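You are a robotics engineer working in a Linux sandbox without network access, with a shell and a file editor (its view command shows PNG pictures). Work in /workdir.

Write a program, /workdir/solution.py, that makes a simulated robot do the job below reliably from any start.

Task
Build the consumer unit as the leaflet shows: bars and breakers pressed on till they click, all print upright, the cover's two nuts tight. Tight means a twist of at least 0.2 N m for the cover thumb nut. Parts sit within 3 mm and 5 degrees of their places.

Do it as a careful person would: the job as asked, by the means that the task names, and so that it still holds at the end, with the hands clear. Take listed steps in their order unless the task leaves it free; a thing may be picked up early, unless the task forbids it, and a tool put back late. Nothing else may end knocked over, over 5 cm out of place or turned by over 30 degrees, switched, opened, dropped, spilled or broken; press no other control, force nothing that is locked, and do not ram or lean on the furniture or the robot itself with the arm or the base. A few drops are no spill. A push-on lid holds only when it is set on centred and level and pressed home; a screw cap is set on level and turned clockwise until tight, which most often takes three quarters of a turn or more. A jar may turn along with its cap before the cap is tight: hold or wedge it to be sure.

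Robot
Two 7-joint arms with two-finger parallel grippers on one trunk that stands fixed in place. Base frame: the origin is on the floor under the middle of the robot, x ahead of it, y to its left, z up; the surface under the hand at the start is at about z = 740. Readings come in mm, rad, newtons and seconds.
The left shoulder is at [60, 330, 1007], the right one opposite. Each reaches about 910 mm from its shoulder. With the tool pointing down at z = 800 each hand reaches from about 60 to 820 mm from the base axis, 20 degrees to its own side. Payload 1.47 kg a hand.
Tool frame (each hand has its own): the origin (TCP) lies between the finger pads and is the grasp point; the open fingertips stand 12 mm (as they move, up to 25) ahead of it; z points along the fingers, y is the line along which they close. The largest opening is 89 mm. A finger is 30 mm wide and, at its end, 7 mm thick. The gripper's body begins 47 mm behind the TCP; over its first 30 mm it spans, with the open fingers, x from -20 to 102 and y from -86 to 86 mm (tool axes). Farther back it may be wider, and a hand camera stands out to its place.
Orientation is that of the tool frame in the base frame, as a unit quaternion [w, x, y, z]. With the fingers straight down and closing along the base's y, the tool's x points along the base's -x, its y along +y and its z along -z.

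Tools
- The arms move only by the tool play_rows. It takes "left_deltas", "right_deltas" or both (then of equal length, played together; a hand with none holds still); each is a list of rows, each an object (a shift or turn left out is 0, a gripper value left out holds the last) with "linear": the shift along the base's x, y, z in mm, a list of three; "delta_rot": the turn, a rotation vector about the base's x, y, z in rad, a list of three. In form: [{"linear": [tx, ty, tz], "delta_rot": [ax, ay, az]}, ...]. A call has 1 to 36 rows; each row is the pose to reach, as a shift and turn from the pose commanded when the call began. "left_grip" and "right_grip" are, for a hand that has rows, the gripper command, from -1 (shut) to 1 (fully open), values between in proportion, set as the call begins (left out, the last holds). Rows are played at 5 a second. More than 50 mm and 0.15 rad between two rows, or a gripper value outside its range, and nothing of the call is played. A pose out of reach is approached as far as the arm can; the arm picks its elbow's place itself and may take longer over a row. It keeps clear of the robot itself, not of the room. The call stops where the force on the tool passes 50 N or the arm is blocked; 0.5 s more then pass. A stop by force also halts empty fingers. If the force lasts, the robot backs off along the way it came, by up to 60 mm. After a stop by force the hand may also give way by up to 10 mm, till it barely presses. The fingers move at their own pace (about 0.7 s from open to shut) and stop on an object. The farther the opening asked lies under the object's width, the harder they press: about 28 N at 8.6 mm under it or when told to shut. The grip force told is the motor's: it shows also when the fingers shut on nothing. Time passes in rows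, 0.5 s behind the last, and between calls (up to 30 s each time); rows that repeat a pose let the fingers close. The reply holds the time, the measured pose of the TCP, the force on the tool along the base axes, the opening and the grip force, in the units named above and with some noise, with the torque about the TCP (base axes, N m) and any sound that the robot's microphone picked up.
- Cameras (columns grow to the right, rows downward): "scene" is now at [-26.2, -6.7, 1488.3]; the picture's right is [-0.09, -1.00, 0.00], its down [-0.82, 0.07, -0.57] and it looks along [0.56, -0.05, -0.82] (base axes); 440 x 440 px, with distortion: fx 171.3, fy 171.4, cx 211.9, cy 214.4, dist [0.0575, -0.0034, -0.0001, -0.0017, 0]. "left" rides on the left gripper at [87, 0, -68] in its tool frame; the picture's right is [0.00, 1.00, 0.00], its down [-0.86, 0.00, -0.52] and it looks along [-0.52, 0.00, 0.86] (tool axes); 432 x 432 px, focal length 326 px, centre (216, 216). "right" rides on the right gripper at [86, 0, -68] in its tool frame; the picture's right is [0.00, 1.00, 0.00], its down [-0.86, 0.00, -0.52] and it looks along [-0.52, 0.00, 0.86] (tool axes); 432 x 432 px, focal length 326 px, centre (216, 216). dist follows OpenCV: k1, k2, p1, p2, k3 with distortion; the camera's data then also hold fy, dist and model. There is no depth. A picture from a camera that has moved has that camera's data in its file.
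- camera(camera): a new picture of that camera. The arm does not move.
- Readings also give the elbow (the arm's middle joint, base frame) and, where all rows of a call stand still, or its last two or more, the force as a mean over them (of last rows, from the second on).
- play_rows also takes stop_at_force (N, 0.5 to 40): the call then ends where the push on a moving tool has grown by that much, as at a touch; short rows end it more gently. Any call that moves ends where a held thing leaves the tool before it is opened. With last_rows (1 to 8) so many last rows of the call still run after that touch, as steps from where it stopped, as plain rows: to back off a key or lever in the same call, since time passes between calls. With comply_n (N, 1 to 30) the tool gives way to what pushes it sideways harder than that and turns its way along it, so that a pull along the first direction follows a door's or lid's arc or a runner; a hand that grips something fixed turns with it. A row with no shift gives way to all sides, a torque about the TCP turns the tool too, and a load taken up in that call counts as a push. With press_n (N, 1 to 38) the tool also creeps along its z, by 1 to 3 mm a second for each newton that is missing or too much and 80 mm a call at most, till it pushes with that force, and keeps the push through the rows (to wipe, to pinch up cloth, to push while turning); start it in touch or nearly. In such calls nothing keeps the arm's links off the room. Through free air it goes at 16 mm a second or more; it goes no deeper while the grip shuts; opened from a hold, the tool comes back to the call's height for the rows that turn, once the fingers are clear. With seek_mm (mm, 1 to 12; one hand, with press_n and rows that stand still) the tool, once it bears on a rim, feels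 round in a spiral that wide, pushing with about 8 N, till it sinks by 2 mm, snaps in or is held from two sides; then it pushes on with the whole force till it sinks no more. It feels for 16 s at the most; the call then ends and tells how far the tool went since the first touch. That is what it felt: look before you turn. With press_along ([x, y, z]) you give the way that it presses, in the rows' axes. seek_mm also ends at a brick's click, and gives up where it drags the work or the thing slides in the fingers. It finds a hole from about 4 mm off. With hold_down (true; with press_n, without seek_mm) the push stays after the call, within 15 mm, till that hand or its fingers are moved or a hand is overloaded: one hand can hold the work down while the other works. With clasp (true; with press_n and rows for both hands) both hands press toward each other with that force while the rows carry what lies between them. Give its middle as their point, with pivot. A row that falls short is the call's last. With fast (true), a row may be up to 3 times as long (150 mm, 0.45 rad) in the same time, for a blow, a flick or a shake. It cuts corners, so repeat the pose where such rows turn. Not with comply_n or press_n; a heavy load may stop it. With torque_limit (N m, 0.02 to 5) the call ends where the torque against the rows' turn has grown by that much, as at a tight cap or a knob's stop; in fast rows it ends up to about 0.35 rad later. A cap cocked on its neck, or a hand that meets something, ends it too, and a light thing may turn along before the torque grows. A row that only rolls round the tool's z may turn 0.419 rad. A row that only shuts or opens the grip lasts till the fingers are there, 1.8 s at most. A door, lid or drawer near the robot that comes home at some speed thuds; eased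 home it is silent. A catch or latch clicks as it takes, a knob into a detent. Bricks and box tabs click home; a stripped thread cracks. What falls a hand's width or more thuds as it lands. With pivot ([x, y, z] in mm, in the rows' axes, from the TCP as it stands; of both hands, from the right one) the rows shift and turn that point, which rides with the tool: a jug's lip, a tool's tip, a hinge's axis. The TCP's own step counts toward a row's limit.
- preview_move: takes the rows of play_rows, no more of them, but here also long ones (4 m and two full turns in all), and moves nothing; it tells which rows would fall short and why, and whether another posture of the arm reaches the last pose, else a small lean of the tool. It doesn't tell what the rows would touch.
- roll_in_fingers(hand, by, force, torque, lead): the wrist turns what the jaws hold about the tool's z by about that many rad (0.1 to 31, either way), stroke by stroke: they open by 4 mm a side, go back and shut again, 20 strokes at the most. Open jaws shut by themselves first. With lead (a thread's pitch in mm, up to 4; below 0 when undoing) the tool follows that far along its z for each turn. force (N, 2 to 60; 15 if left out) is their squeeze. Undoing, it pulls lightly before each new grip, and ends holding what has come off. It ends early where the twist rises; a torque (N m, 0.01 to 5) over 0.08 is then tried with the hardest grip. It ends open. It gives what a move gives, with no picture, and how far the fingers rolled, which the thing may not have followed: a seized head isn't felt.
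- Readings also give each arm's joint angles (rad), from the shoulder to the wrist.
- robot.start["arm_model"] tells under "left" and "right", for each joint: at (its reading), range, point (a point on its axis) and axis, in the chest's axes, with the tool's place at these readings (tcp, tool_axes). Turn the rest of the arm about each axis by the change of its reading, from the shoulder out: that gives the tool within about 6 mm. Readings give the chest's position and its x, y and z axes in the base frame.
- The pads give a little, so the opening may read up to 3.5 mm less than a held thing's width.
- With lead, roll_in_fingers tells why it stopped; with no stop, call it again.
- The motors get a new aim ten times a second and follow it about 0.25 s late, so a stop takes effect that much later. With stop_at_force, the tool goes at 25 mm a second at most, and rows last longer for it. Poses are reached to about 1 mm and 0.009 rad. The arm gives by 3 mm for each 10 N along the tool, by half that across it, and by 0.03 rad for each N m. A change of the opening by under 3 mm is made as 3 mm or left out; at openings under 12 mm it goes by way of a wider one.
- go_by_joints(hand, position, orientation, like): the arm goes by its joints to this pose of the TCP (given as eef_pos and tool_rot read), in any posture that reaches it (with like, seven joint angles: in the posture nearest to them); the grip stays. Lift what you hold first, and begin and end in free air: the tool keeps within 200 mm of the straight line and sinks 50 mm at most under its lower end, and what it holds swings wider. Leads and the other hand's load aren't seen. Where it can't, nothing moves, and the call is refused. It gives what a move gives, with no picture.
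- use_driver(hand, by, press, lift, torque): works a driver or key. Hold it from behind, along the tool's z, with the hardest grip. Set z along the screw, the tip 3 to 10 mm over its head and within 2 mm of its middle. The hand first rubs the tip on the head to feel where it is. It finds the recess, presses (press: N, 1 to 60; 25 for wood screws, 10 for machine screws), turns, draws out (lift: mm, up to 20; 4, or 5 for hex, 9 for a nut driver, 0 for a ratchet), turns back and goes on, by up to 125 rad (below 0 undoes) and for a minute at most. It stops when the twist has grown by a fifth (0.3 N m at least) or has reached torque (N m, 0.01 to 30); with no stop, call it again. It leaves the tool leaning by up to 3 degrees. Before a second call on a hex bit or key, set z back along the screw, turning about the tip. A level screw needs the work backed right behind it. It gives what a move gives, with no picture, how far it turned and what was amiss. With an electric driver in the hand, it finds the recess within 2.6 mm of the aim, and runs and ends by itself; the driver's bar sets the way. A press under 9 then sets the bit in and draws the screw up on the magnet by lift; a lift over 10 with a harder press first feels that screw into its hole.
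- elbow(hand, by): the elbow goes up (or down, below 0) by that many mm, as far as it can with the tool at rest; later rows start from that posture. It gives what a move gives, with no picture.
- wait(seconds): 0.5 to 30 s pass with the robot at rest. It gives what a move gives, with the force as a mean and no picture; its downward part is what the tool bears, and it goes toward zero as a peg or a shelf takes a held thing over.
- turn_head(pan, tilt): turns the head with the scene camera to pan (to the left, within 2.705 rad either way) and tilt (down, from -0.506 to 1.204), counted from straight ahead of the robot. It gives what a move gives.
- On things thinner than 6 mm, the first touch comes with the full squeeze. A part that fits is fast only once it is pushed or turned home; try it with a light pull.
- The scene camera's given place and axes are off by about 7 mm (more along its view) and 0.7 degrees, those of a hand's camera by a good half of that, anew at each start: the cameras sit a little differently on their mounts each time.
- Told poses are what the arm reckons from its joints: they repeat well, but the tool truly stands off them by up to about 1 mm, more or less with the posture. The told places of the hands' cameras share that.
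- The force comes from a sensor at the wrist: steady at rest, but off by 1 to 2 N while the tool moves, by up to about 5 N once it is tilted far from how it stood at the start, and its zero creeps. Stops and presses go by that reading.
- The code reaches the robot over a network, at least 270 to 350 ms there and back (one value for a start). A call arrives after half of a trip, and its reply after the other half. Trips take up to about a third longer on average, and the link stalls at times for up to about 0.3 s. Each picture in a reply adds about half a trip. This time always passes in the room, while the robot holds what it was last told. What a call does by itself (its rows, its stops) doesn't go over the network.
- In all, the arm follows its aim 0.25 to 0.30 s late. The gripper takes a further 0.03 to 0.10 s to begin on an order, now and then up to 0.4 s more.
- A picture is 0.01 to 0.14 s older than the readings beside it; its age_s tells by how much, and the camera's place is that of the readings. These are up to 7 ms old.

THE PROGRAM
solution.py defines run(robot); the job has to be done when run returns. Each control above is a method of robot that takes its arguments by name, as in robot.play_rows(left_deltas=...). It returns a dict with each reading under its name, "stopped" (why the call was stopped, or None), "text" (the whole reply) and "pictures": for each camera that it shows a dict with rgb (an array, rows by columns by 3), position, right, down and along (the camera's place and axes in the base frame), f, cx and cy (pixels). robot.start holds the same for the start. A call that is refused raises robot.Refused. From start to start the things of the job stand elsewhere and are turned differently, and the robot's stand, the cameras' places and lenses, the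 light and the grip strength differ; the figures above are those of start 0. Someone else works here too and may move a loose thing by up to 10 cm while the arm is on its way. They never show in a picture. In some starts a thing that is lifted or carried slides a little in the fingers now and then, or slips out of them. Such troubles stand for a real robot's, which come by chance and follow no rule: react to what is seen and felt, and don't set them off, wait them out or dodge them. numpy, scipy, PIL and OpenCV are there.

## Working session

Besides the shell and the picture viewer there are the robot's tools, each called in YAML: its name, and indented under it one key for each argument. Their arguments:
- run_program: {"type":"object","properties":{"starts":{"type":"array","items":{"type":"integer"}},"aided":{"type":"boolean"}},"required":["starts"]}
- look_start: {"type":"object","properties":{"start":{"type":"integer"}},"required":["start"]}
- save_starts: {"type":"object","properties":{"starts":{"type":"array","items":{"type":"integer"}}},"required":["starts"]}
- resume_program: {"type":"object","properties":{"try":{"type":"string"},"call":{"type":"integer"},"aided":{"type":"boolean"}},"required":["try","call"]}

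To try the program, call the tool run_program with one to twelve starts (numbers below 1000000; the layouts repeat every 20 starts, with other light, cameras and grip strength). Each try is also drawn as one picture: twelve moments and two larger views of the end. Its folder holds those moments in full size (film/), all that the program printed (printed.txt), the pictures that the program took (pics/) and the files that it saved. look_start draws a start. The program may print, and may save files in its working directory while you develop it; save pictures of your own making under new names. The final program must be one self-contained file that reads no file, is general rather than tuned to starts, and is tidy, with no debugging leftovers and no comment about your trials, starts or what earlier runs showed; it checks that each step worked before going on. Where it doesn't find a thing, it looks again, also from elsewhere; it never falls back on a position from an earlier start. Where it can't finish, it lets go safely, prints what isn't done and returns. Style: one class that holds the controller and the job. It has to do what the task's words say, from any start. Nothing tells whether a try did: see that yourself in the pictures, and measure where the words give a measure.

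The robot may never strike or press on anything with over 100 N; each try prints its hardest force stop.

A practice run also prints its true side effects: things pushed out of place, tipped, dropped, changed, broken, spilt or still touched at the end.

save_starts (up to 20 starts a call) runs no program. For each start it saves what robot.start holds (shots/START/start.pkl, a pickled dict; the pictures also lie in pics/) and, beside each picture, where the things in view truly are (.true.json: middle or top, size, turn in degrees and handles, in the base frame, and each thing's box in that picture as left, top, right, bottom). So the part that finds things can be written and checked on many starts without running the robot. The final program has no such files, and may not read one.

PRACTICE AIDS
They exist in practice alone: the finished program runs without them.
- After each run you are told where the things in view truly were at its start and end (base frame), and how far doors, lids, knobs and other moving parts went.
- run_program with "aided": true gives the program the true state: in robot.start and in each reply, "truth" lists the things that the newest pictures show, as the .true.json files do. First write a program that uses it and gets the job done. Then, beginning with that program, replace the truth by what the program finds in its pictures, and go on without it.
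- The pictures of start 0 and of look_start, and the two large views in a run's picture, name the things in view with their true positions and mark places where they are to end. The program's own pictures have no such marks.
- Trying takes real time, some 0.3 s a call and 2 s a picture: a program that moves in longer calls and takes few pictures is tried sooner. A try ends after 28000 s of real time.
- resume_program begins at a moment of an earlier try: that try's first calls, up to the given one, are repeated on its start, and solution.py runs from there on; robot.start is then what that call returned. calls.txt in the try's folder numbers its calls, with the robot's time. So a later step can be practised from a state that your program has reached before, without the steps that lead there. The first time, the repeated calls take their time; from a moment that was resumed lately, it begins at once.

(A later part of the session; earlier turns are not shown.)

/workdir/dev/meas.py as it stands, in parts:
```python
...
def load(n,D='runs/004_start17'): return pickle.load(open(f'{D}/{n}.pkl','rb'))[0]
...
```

View /workdir/v/a.png

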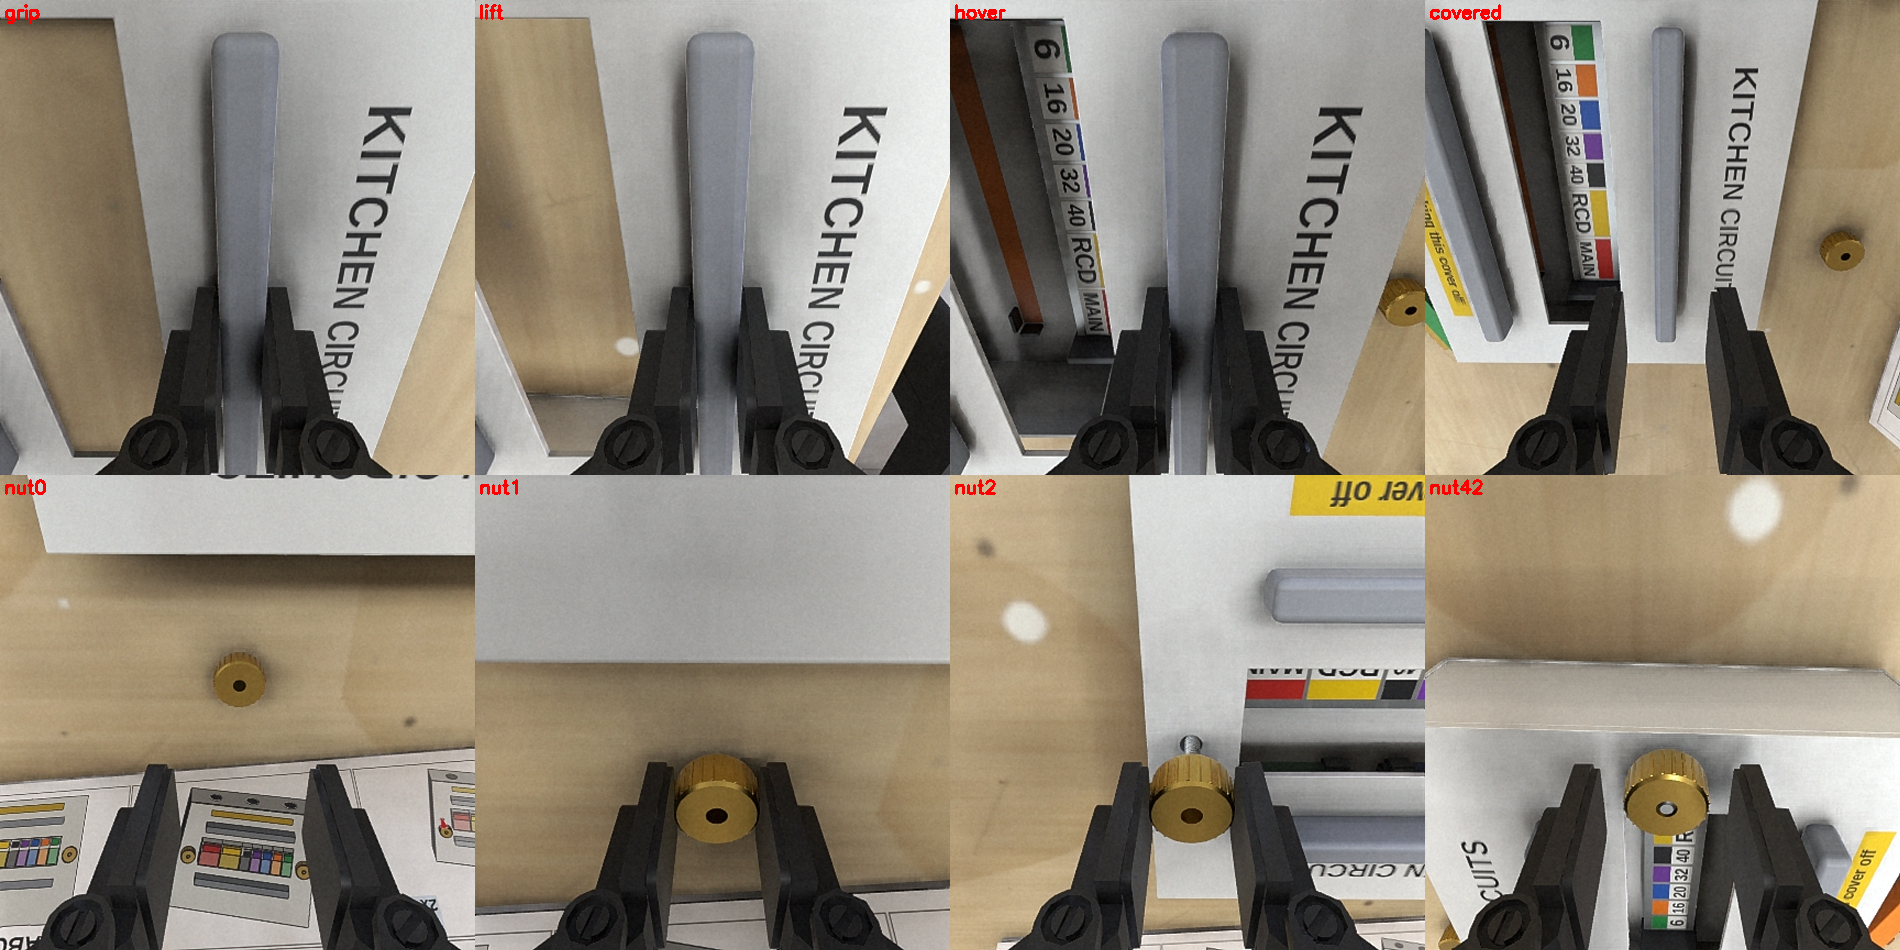

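```bash
cd /workdir; ls; ls dev; ls runs; cat dev/base.py; cat dev/kin.py
```

```text
dev
pics
runs
shots
solution.py
start0
v
base.py
cams17.pkl
e1.py
e2.py
e3.py
e4.py
e5.py
e6.py
kin.py
mb.pkl
mb.py
mb2.py
mc.py
meas.py
mm.py
mont.py
rect.py
002_start1
003_start3
004_start17
005_start0
006_start17
007_start17
008_start17
import time, json, pickle, os
import numpy as np, cv2
from scipy.spatial.transform import Rotation as Rot
def q2R(q): return Rot.from_quat([q[1],q[2],q[3],q[0]]).as_matrix()
def R2q(R):
    q=Rot.from_matrix(R).as_quat(); return [float(q[3]),float(q[0]),float(q[1]),float(q[2])]
def rv(v): return Rot.from_rotvec(v).as_matrix()
def Rz(a): return rv([0,0,np.radians(a)])
def Ry(a): return rv([0,np.radians(a),0])
def Rx(a): return rv([np.radians(a),0,0])
DOWN=np.diag([-1.,1,-1])
CAMP=np.array([86.5,0,-68]); CAMR=np.array([[0,1,0],[-.856,0,-.517],[-.517,0,.856]]).T
class X:
    def __init__(s,robot):
        s.r=robot; s.last=robot.start
        s.P={h:np.array(robot.start[h+'_eef_pos'],float) for h in('left','right')}
        s.R={h:q2R(robot.start[h+'_tool_rot']) for h in('left','right')}
    def sync(s,h):
        s.P[h]=np.array(s.last[h+'_eef_pos'],float); s.R[h]=q2R(s.last[h+'_tool_rot'])
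    def move(s,h,p=None,R=None,grip=None,step=40,rstep=.13,hold=0,show=False,**kw):
        p=s.P[h] if p is None else np.array(p,float); R=s.R[h] if R is None else R
        d=p-s.P[h]; w=Rot.from_matrix(R@s.R[h].T).as_rotvec()
        n=int(max(1,np.ceil(np.linalg.norm(d)/step),np.ceil(np.linalg.norm(w)/rstep)))
        if n+hold>36:
            s.move(h,s.P[h]+d/2,rv(w/2)@s.R[h],grip,step,rstep,**kw); return s.move(h,p,R,grip,step,rstep,hold,show,**kw)
        rows=[{'linear':list(map(float,d*min(1,k/n))),'delta_rot':list(map(float,w*min(1,k/n)))} for k in range(1,n+1+hold)]
        a={h+'_deltas':rows}
        if grip is not None: a[h+'_grip']=grip
        t=time.time()
        s.last=s.r.play_rows(**a,**kw)
        s.P[h]=p; s.R[h]=R
        e=np.array(s.last[h+'_eef_pos'])-p
        print('move',h,np.round(p,1),'err',np.round(e,1),'F',s.last[h+'_force'],'w',s.last[h+'_width'],s.last['stopped'],list(s.last['pictures']),'t',s.last['time_s'],'real %.1f'%(time.time()-t))
        if show: print(s.last['text'])
        if s.last['stopped']: s.sync(h)
        return s.last
    def joints(s,h,p,R,like=None):
        kw={} if like is None else {'like':list(map(float,like))}
        s.last=s.r.go_by_joints(hand=h,position=list(map(float,p)),orientation=R2q(R),**kw)
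        print('joints',h,np.round(p,1),s.last[h+'_eef_pos'],s.last[h+'_joint angles'],s.last['stopped'])
        s.P[h]=np.array(p,float); s.R[h]=R
        return s.last
    def campose(s,target,dist,R):
        along=R@CAMR[:,2]
        return np.array(target)-along*dist-R@CAMP
class Y(X):
    def __init__(s,robot):
        X.__init__(s,robot); s.A={h:Arm(robot.start,h) for h in('left','right')} if 'arm_model' in robot.start else {h:Arm(pickle.load(open('/workdir/shots/0/start.pkl','rb')),h) for h in('left','right')}
    def go(s,h,p,R):
        q,c=s.A[h].best(frame(R,p),np.array(s.last[h+'_joint angles'])); return s.joints(h,p,R,q)
    def snap(s,h,name):
        r=s.r.camera(camera=h); pic=r['pictures'][h]
        pickle.dump((pic,{k:v for k,v in s.last.items() if k!='pictures'}),open(name+'.pkl','wb')); cv2.imwrite(name+'.png',pic['rgb'][:,:,::-1]); return r
def G(w): return float(w/88.9*2-1)
def extra(r): return [l for l in r['text'].split('\n') if not l.startswith(('left_','right_','chest','head','time_s','left joints','right joints'))]
import numpy as np
def turn(axis, angle):
    """Rotation matrices about unit axes; both arguments broadcast."""
    k = np.asarray(axis, float)
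    a = np.asarray(angle, float)[..., None, None]
    cross = np.cross(k[..., None, :], -np.eye(3))
    return np.eye(3) + np.sin(a) * cross + (1 - np.cos(a)) * (cross @ cross)
def dot(a,b): return np.sum(a*b,axis=-1)
def rotate(R,v): return np.einsum('...ij,...j->...i',R,v)
def frame(R,p):
    R=np.asarray(R,float); p=np.asarray(p,float)
    T=np.zeros(np.broadcast_shapes(R.shape[:-2],p.shape[:-1])+(4,4)); T[...,:3,:3]=R; T[...,:3,3]=p; T[...,3,3]=1
    return T
def place(T,p): return rotate(T[...,:3,:3],p)+T[...,:3,3]
def angle_about(k,p,q): return np.arctan2(dot(k,np.cross(p,q)),dot(p,q)-dot(k,p)*dot(k,q))
def angles_for(h,k,p,d):
    fixed=dot(h,k)*dot(k,p); a=dot(h,p)-fixed; b=dot(h,np.cross(k,p))
    c=(d-fixed)/np.maximum(np.hypot(a,b),1e-9)
    spread=np.where(abs(c)<=1,np.arccos(np.clip(c,-1,1)),np.nan)
    return np.arctan2(b,a)+np.stack([spread,-spread])
class Arm:
    def __init__(s,start,h):
        m=start['arm_model'][h]; C=np.array(start['chest axes']).T; c=np.array(start['chest position'])
        s.at=np.array(m['at']); s.range=np.array(m['range']); s.w=np.array(m['axis'])@C.T; s.w/=np.linalg.norm(s.w,axis=1)[:,None]
        s.p=np.array(m['point'])@C.T+c
        U,_,V=np.linalg.svd(C@np.array(m['tool_axes']).T)
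        s.M=frame(U@V,C@m['tcp']+c)
    def screw(s,i,d):
        R=turn(s.w[i],d); return frame(R,s.p[i]-rotate(R,s.p[i]))
    def fk(s,q):
        q=np.asarray(q); T=np.eye(4); pts=[]
        for i in range(7):
            T=T@s.screw(i,q[...,i]-s.at[i]); pts.append(place(T,s.p[i]))
        return T@s.M,np.stack(pts,-2)
    def ik(s,T,n=90):
        w=s.w; S,E,W=s.p[0],s.p[3],s.p[4]
        d7=np.linspace(*s.range[6],n)-s.at[6]
        G=(T@np.linalg.inv(s.M))[...,None,:,:]@s.screw(6,-d7)
        v=place(np.linalg.inv(G),S)-W
        d4=angles_for(E-S,w[3],W-E,(dot(v,v)-dot(E-S,E-S)-dot(W-E,W-E))/2)
        mid=s.range[:,0]/2+s.range[:,1]/2
        d4=d4[0 if dot(E-S,np.cross(w[3],W-E))<0 else 1]
        u=place(s.screw(3,-d4),S)-W
        d6=angles_for(w[4],w[5],v,dot(w[4],u))
        R6=turn(w[5],d6); d5=angle_about(w[4],rotate(R6,v),u)
        R=G[...,:3,:3]@np.swapaxes(turn(w[3],d4)@turn(w[4],d5)@R6,-1,-2)
        a=rotate(R,w[2])
        d2=angles_for(w[0],w[1],w[2],dot(w[0],a))
        R2=turn(w[1],d2); d1=angle_about(w[0],rotate(R2,w[2]),a)
        d3=angle_about(w[2],w[1],rotate(np.swapaxes(turn(w[0],d1)@R2,-1,-2)@R,w[1]))
        q=np.stack(np.broadcast_arrays(d1,d2,d3,d4,d5,d6,d7),-1)+s.at
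        q=(q-mid+np.pi)%(2*np.pi)-np.pi+mid
        q=np.moveaxis(q,(0,1),(-4,-3)); return q.reshape(q.shape[:-4]+(-1,7))
    def best(s,T,near=None):
        q=s.ik(T); m=np.minimum(q-s.range[:,0],s.range[:,1]-q)
        c=(np.maximum(0,.5-m)**2).sum(-1)*10+.5*q[...,2]**2+.2*q[...,4]**2
        if near is not None: c=c+.05*((q-near)**2).sum(-1)
        c=np.where(np.isnan(c)|(m.min(-1)<.05),np.inf,c)
        i=c.argmin(-1); return q[i],c[i]
```

```bash
cd /workdir; cat dev/meas.py; cat dev/e6.py; cat dev/mont.py; cat dev/rect.py
```

```text
"""dev: fit free dimensions of a line model to pictures"""
import pickle,numpy as np,cv2
from scipy.spatial.transform import Rotation as Rot
from scipy.optimize import least_squares
from scipy.ndimage import map_coordinates
from mont import mont
def load(n,D='runs/004_start17'): return pickle.load(open(f'{D}/{n}.pkl','rb'))[0]
def campose(p,c):
    R=np.stack([p['right'],p['down'],p['along']],1); U,_,V=np.linalg.svd(R); R=U@V
    return p['position']+R@c[:3], R@Rot.from_rotvec(c[3:6]/100).as_matrix()
def proj(p,c,X):
    o,R=campose(p,c); d=(X-o)@R
    f=p['f']*(1+(c[6]/100 if len(c)>6 else 0))
    return d[...,:2]/d[...,2:]*f+[p['cx']-.5,p['cy']-.5]
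def hidden(X,eye,boxes):
    if not len(boxes): return np.zeros(len(X),bool)
    B=np.array(boxes,float); lo=B[:,0::2]+.15; hi=B[:,1::2]-.15
    d=eye-X; d=np.where(abs(d)<1e-9,1e-9,d)
    a=(lo[None]-X[:,None])/d[:,None]; b=(hi[None]-X[:,None])/d[:,None]
    t0=np.minimum(a,b).max(-1); t1=np.maximum(a,b).min(-1)
    return ((t1>np.maximum(t0,0))&(t0<1)).any(1)
def rectl(x0,x1,y0,y1,z,n=None,which='abcd'):
    P=[(x0,y0,z),(x1,y0,z),(x1,y1,z),(x0,y1,z)]
    return [(P[i],P[(i+1)%4]) for i in range(4) if 'abcd'[i] in which]
def boxl(b):
    x0,x1,y0,y1,z0,z1=b
    return rectl(x0,x1,y0,y1,z0)+rectl(x0,x1,y0,y1,z1)+[((x,y,z0),(x,y,z1)) for x in(x0,x1) for y in(y0,y1)]
def circ(c,u,v,r,n=16):
    P=[np.array(c)+r*(np.cos(a)*np.array(u)+np.sin(a)*np.array(v))/np.cos(np.pi/n)**.67 for a in np.arange(n)*2*np.pi/n]
    return [(P[i],P[(i+1)%n]) for i in range(n)]
def fit(pics,model,P,free,cams,freecam,reach=(6,4,3,2,2),step=4.,out=None,prior=1e-2,s=2):
    """model(P)->segments,boxes,(R,t). pics: list of (pic,camname)"""
    S0=np.array(model(P)[0],float)
    n=np.maximum(1,(np.linalg.norm(S0[:,1]-S0[:,0],axis=1)/step).astype(int))
    idx=np.repeat(np.arange(len(n)),n); fr=np.concatenate([(np.arange(k)+.5)/k for k in n])[:,None]
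    def pts(P):
        S,B,(R,t)=model(P); S=np.array(S,float)
        L=S[idx,0]*(1-fr)+S[idx,1]*fr; D=S[idx,1]-S[idx,0]; D/=np.linalg.norm(D,axis=1)[:,None]
        return L,L@R.T+t,D@R.T,B,R,t
    for r in reach:
        L,X,D,B,R,t=pts(P); obs=[]
        for p,cn in pics:
            c=cams[cn]; eye=(campose(p,c)[0]-t)@R
            uv=proj(p,c,X); T=proj(p,c,X+D*.1)-uv; T/=np.linalg.norm(T,axis=1)[:,None]; N=T[:,::-1]*[1,-1]
            ok=~hidden(L,eye,B)&(uv>5).all(1)&(uv<426).all(1)&~((uv[:,1]>280)&(abs(uv[:,0]-216)>120))
            k=np.arange(-r-1,r+1.01,.5)
            Q=uv[:,None,None]+N[:,None,None]*k[None,:,None,None]+T[:,None,None]*np.array([-1.5,0,1.5])[None,None,:,None]
            im=p['rgb'].astype(float)
            V=np.stack([map_coordinates(im[...,ch],[Q[...,1],Q[...,0]],order=1,mode='nearest').mean(-1) for ch in range(3)],-1)
            G=np.linalg.norm(V[:,2:]-V[:,:-2],axis=-1); kk=k[1:-1]
            j=(G[:,1:-1]*np.exp(-.5*(kk[1:-1]/r)**2)*((G[:,1:-1]>=G[:,2:])&(G[:,1:-1]>=G[:,:-2]))).argmax(1)+1
            i=np.arange(len(j)); a,b,d=G[i,j-1],G[i,j],G[i,j+1]
            off=kk[j]+.5*np.clip(.5*(a-d)/np.minimum(a-2*b+d,-1e-6),-1,1)
            ok&=(b>10)&(b>=a)&(b>=d)
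            obs.append((ok,N[ok],(uv+N*off[:,None])[ok]))
        x0=np.array([P[k] for k in free]+[v for cn in freecam for v in cams[cn]],float)
        def unpack(x):
            Q=dict(P); Q.update(zip(free,x)); C=dict(cams); j=len(free)
            for cn in freecam: m=len(cams[cn]); C[cn]=x[j:j+m]; j+=m
            return Q,C
        def res(x):
            Q,C=unpack(x); X=pts(Q)[1]
            return np.concatenate([((proj(p,C[cn],X[ok])-m)*N).sum(1) for (p,cn),(ok,N,m) in zip(pics,obs)]+[(x-x0)*prior])
        sol=least_squares(res,x0,loss='cauchy',f_scale=r/4,max_nfev=15)
        P,cams=unpack(sol.x)
    e=res(sol.x); print('n',len(e),'mad',np.median(abs(e)))
    if out is not None:
        L,X,D,B,R,t=pts(P); ims=[]
        for p,cn in pics:
            im=cv2.resize(np.ascontiguousarray(p['rgb'][:,:,::-1]),None,fx=s,fy=s,interpolation=cv2.INTER_CUBIC)
            c=cams[cn]; eye=(campose(p,c)[0]-t)@R
            for u in proj(p,c,X[~hidden(L,eye,B)]):
                if abs(u).max()<2000: cv2.circle(im,tuple(int(v) for v in ((u+.5)*s-.5)*16),14,(255,0,255),-1,cv2.LINE_AA,4)
            ims.append(im)
        out.extend(ims)
    return P,cams
def Rz(a): return Rot.from_rotvec([0,0,np.radians(a)]).as_matrix()
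def show(P): print({k:round(float(v),2) for k,v in P.items()})
def run(robot):
    x=Y(robot); h='right'
    def tr(r,*names): print([(t['name'],t['centre'],t['yaw'],t['tilt'],t['foot_top_z'],{k:v for k,v in t.items() if k not in('name','centre','yaw','tilt','foot_top_z','size','box')}) for t in r['truth'] if any(n in t['name'] for n in names)])
    x.go('left',[300,400,1000],DOWN)
    Rc=Rz(93.6); pc=np.array([469,-420.5,740]); tg=np.array([0,42,29.5])
    x.move(h,grip=G(26))
    x.go(h,pc+Rc@tg+[0,0,50],Rc@DOWN)
    x.move(h,pc+Rc@tg,step=15,hold=2)
    x.move(h,grip=-1,hold=4); x.snap(h,'grip')
    r=x.move(h,x.P[h]+[0,0,110],step=20,hold=3); print(r['right_wrist_torque']); tr(x.snap(h,'lift'),'cover')
    Rb=Rz(-90); seat=np.array([515,-100,740+54])
    x.go(h,seat+Rb@tg+[0,0,60],Rb@DOWN)
    x.move(h,seat+Rb@tg+[0,0,26],step=15,hold=2); tr(x.snap(h,'hover'),'cover')
    for z in (20,17,14,10,6,3,0,-2):
        r=x.move(h,seat+Rb@tg+[0,0,z],hold=2); print('    z',z,r['right_wrist_torque'],extra(r))
    x.move(h,seat+Rb@tg); x.move(h,grip=G(26),hold=2); x.move(h,x.P[h]+[0,0,80]); tr(x.snap(h,'covered'),'cover','base')
    pn=np.array([681,-157,740.])
    x.move(h,grip=G(40))
    x.go(h,pn+[0,0,120],DOWN); x.snap(h,'nut0')
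    x.move(h,pn+[0,0,8+25],step=15,hold=2); x.move(h,grip=-1,hold=4); x.snap(h,'nut1')
    x.move(h,pn+[0,0,140])
    st=np.array([515,-201,740+73.])
    x.go(h,st+[0,0,33+30],DOWN); x.move(h,st+[0,0,33+4],step=10,hold=2); tr(x.snap(h,'nut2'),'nut')
    for z in (2,0,-2,-4,-6,-8):
        r=x.move(h,st+[0,0,33+z],hold=2); print('    z',z,r['right_wrist_torque'],extra(r))
        if r['right_force'][2]>5: break
    tr(x.snap(h,'nut3'),'nut')
    for i in range(3):
        r=robot.roll_in_fingers(hand=h,by=31,lead=1.5,torque=.35,force=20); x.last=r
        print(r['text']); tr(x.snap(h,'nut4%d'%i),'nut','base')
import sys,cv2,numpy as np,os
def mont(files,out,cols=3,s=1.4,crop=None,labels=None):
    ims=[]
    for i,f in enumerate(files):
        im=cv2.imread(f) if isinstance(f,str) else f
        if crop: im=im[crop[1]:crop[3],crop[0]:crop[2]]
        im=cv2.resize(im,None,fx=s,fy=s,interpolation=cv2.INTER_CUBIC if s>=1 else cv2.INTER_AREA)
        lab=labels[i] if labels else (os.path.basename(f)[:-4] if isinstance(f,str) else str(i))
        cv2.putText(im,lab,(4,18),0,0.6,(0,0,255),2)
        ims.append(im)
    H=max(i.shape[0] for i in ims); W=max(i.shape[1] for i in ims)
    ims=[cv2.copyMakeBorder(i,0,H-i.shape[0],0,W-i.shape[1],cv2.BORDER_CONSTANT) for i in ims]
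    while len(ims)%cols: ims.append(ims[0]*0)
    cv2.imwrite(out,np.vstack([np.hstack(ims[i:i+cols]) for i in range(0,len(ims),cols)]))
if __name__=='__main__':
    mont(sys.argv[4:],sys.argv[1],int(sys.argv[2]),float(sys.argv[3]))
import pickle,numpy as np,cv2
def load(n,D='runs/004_start17'): return pickle.load(open(f'{D}/{n}.pkl','rb'))[0]
def proj(p,X):
    d=X-p['position']; z=d@p['along']
    return np.stack([p['cx']+p['f']*(d@p['right'])/z,p['cy']+p['f']*(d@p['down'])/z],-1)
def ray(p,u,v):
    d=p['along']+p['right']*(u-p['cx'])/p['f']+p['down']*(v-p['cy'])/p['f']; return d/np.linalg.norm(d)
def rect(p,o,ex,ey,xr,yr,s=5,grid=10):
    xs=np.arange(xr[0],xr[1],1/s); ys=np.arange(yr[1],yr[0],-1/s)
    X=np.array(o)+xs[None,:,None]*np.array(ex)+ys[:,None,None]*np.array(ey)
    uv=(proj(p,X)-0.5).astype(np.float32)
    im=cv2.remap(np.ascontiguousarray(p['rgb'][:,:,::-1]),uv[...,0],uv[...,1],cv2.INTER_CUBIC)
    for x in range(int(np.ceil(xr[0]/grid))*grid,xr[1],grid):
        for y in range(int(np.ceil(yr[0]/grid))*grid,yr[1],grid):
            cv2.circle(im,(int((x-xr[0])*s),int((yr[1]-y)*s)),1 if x%50 or y%50 else 3,(0,0,255),-1)
    return im
```

View /workdir/start0/pics/000_scene.png

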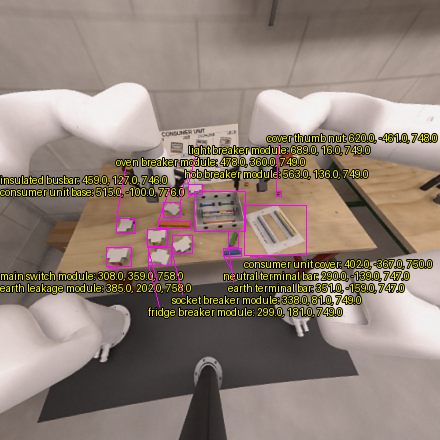

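```bash
cd /workdir; ls runs/004_start17 runs/002_start1 runs/003_start3 runs/006_start17 runs/007_start17 runs/008_start17 v | head -220; cat shots/0/pics/000_scene.true.json | head -80
```

```text
runs/002_start1:
pics

runs/003_start3:
calls.txt
film
film.png
pics
printed.txt
solution.py

runs/004_start17:
b0.pkl
b0.png
b1.pkl
b1.png
b10.pkl
b10.png
b11.pkl
b11.png
b12.pkl
b12.png
b2.pkl
b2.png
b3.pkl
b3.png
b4.pkl
b4.png
b5.pkl
b5.png
b6.pkl
b6.png
b7.pkl
b7.png
b8.pkl
b8.png
b9.pkl
b9.png
c0.pkl
c0.png
c1.pkl
c1.png
c2.pkl
c2.png
calls.txt
film
film.png
m00.pkl
m00.png
m01.pkl
m01.png
m02.pkl
m02.png
m10.pkl
m10.png
m11.pkl
m11.png
m12.pkl
m12.png
m20.pkl
m20.png
m21.pkl
m21.png
m22.pkl
m22.png
m30.pkl
m30.png
m31.pkl
m31.png
m32.pkl
m32.png
m40.pkl
m40.png
m41.pkl
m41.png
m42.pkl
m42.png
m50.pkl
m50.png
m51.pkl
m51.png
m52.pkl
m52.png
m60.pkl
m60.png
m61.pkl
m61.png
m62.pkl
m62.png
pics
printed.txt
r00.pkl
r00.png
r01.pkl
r01.png
r02.pkl
r02.png
r10.pkl
r10.png
r11.pkl
r11.png
r12.pkl
r12.png
solution.py

runs/006_start17:
after.pkl
after.png
calls.txt
film
film.png
grip.pkl
grip.png
gx14.pkl
gx14.png
gx45.pkl
gx45.png
gx89.pkl
gx89.png
gy14.pkl
gy14.png
gy45.pkl
gy45.png
gy89.pkl
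gy89.png
hover.pkl
hover.png
pics
pressed.pkl
pressed.png
printed.txt
solution.py

runs/007_start17:
calls.txt
film
film.png
pics
pressed.pkl
pressed.png
printed.txt
pulled.pkl
pulled.png
solution.py

runs/008_start17:
calls.txt
covered.pkl
covered.png
film
film.png
grip.pkl
grip.png
hover.pkl
hover.png
lift.pkl
lift.png
nut0.pkl
nut0.png
nut1.pkl
nut1.png
nut2.pkl
nut2.png
nut3.pkl
nut3.png
nut40.pkl
nut40.png
nut41.pkl
nut41.png
nut42.pkl
nut42.png
pics
printed.txt
solution.py

v:
a.png
b.png
c.png
leaf.png
scenes0.png
scenes1.png
{"time_s": 0.0, "things": [{"name": "consumer unit base", "centre": [515.0, -100.0, 776.0], "size": [236.0, 200.0, 73.0], "yaw": -90.0, "tilt": 0, "foot_top_z": [740.0, 813.0], "box": [194, 191, 245, 231]}, {"name": "consumer unit cover", "centre": [402.0, -367.0, 750.0], "size": [236.0, 200.0, 21.0], "yaw": 16.0, "tilt": 0, "foot_top_z": [740.0, 761.0], "box": [244, 205, 306, 255]}, {"name": "neutral terminal bar", "centre": [290.0, -139.0, 747.0], "size": [80.0, 14.0, 27.0], "yaw": 89.0, "tilt": 90, "foot_top_z": [740.0, 754.0], "box": [223, 248, 241, 256]}, {"name": "earth terminal bar", "centre": [351.0, -159.0, 747.0], "size": [80.0, 14.0, 27.0], "yaw": -29.0, "tilt": 90, "foot_top_z": [740.0, 754.0], "box": [228, 231, 238, 247]}, {"name": "insulated busbar", "centre": [459.0, 127.0, 746.0], "size": [160.0, 12.0, 27.0], "yaw": -97.0, "tilt": 90, "foot_top_z": [740.0, 752.0], "box": [158, 221, 191, 228]}, {"name": "main switch module", "centre": [308.0, 359.0, 758.0], "size": [36.0, 80.0, 70.0], "yaw": 178.0, "tilt": 90, "foot_top_z": [740.0, 776.0], "box": [106, 247, 131, 266]}, {"name": "earth leakage module", "centre": [385.0, 202.0, 758.0], "size": [36.0, 80.0, 70.0], "yaw": -179.0, "tilt": 90, "foot_top_z": [740.0, 776.0], "box": [147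, 229, 167, 246]}, {"name": "hob breaker module", "centre": [563.0, 136.0, 749.0], "size": [18.0, 80.0, 70.0], "yaw": -36.0, "tilt": 90, "foot_top_z": [740.0, 758.0], "box": [163, 202, 180, 217]}, {"name": "oven breaker module", "centre": [478.0, 360.0, 749.0], "size": [18.0, 80.0, 70.0], "yaw": -93.0, "tilt": 90, "foot_top_z": [740.0, 758.0], "box": [116, 218, 135, 233]}, {"name": "socket breaker module", "centre": [338.0, 81.0, 749.0], "size": [18.0, 80.0, 70.0], "yaw": -148.0, "tilt": 90, "foot_top_z": [740.0, 758.0], "box": [172, 235, 192, 253]}, {"name": "fridge breaker module", "centre": [299.0, 181.0, 749.0], "size": [18.0, 80.0, 70.0], "yaw": -18.0, "tilt": 90, "foot_top_z": [740.0, 758.0], "box": [148, 247, 171, 265]}, {"name": "light breaker module", "centre": [689.0, 16.0, 749.0], "size": [18.0, 80.0, 70.0], "yaw": 88.0, "tilt": 90, "foot_top_z": [740.0, 758.0], "box": [188, 184, 202, 194]}, {"name": "cover thumb nut", "centre": [709.0, -295.0, 748.0], "size": [27.0, 25.0, 16.0], "yaw": -144.0, "tilt": 0, "foot_top_z": [740.0, 756.0]}, {"name": "cover thumb nut", "centre": [620.0, -461.0, 748.0], "size": [27.0, 25.0, 16.0], "yaw": -85.0, "tilt": 0, "foot_top_z": [740.0, 756.0], "box": [276, 191, 281, 196]}]}
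```

```bash
cd /workdir; python3 - <<'E'
import json,glob
for s in range(20):
    T={}
    for f in glob.glob(f'shots/{s}/pics/*.true.json'):
        d=json.load(open(f))
        L=d if isinstance(d,list) else d.get('things',d)
        for t in L:
            T[(t['name'],tuple(t['centre']))]=t
    print(s,len(T))
    for (n,c),t in sorted(T.items()):
        print('   ',n[:22].ljust(22),c,t['size'],t['yaw'],t.get('tilt'))
    if s>=1: break
E
```

```text
0 14
    consumer unit base     (515.0, -100.0, 776.0) [236.0, 200.0, 73.0] -90.0 0
    consumer unit cover    (402.0, -367.0, 750.0) [236.0, 200.0, 21.0] 16.0 0
    cover thumb nut        (620.0, -461.0, 748.0) [27.0, 25.0, 16.0] -85.0 0
    cover thumb nut        (709.0, -295.0, 748.0) [27.0, 25.0, 16.0] -144.0 0
    earth leakage module   (385.0, 202.0, 758.0) [36.0, 80.0, 70.0] -179.0 90
    earth terminal bar     (351.0, -159.0, 747.0) [80.0, 14.0, 27.0] -29.0 90
    fridge breaker module  (299.0, 181.0, 749.0) [18.0, 80.0, 70.0] -18.0 90
    hob breaker module     (563.0, 136.0, 749.0) [18.0, 80.0, 70.0] -36.0 90
    insulated busbar       (459.0, 127.0, 746.0) [160.0, 12.0, 27.0] -97.0 90
    light breaker module   (689.0, 16.0, 749.0) [18.0, 80.0, 70.0] 88.0 90
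    main switch module     (308.0, 359.0, 758.0) [36.0, 80.0, 70.0] 178.0 90
    neutral terminal bar   (290.0, -139.0, 747.0) [80.0, 14.0, 27.0] 89.0 90
    oven breaker module    (478.0, 360.0, 749.0) [18.0, 80.0, 70.0] -93.0 90
    socket breaker module  (338.0, 81.0, 749.0) [18.0, 80.0, 70.0] -148.0 90
1 14
    consumer unit base     (541.0, -105.0, 776.0) [236.0, 200.0, 73.0] 12.0 0
    consumer unit cover    (388.0, -369.0, 750.0) [236.0, 200.0, 21.0] -90.0 0
    cover thumb nut        (613.0, -315.0, 748.0) [27.0, 25.0, 16.0] 42.0 0
    cover thumb nut        (621.0, -482.0, 748.0) [27.0, 25.0, 16.0] -55.0 0
    earth leakage module   (620.0, 82.0, 758.0) [36.0, 80.0, 70.0] 86.0 90
    earth terminal bar     (302.0, -9.0, 753.0) [80.0, 14.0, 27.0] -87.0 0
    fridge breaker module  (561.0, 353.0, 749.0) [18.0, 80.0, 70.0] 22.0 90
    hob breaker module     (371.0, 389.0, 749.0) [18.0, 80.0, 70.0] -39.0 90
    insulated busbar       (365.0, -88.0, 753.0) [160.0, 12.0, 27.0] -95.0 0
    light breaker module   (475.0, 154.0, 749.0) [18.0, 80.0, 70.0] -88.0 90
    main switch module     (539.0, 202.0, 758.0) [36.0, 80.0, 70.0] -134.0 90
    neutral terminal bar   (352.0, 131.0, 747.0) [80.0, 14.0, 27.0] 100.0 90
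    oven breaker module    (315.0, 239.0, 749.0) [18.0, 80.0, 70.0] 25.0 90
    socket breaker module  (384.0, 271.0, 749.0) [18.0, 80.0, 70.0] -65.0 90
```

```bash
cd /workdir; D=runs/004_start17; python3 dev/mont.py v/a.png 4 1.0 $D/m00.png $D/m01.png $D/m10.png $D/m20.png $D/m30.png $D/m40.png $D/m50.png $D/m60.png $D/r00.png $D/r10.png $D/b0.png $D/c0.png; D=runs/006_start17;  python3 dev/mont.py v/b.png 4 1.0 $D/gx89.png $D/gy89.png $D/gy14.png $D/gx14.png $D/grip.png $D/hover.png $D/pressed.png $D/after.png runs/008_start17/{hover,nut0,nut1,nut2}.png
```

```text
(no output)
```

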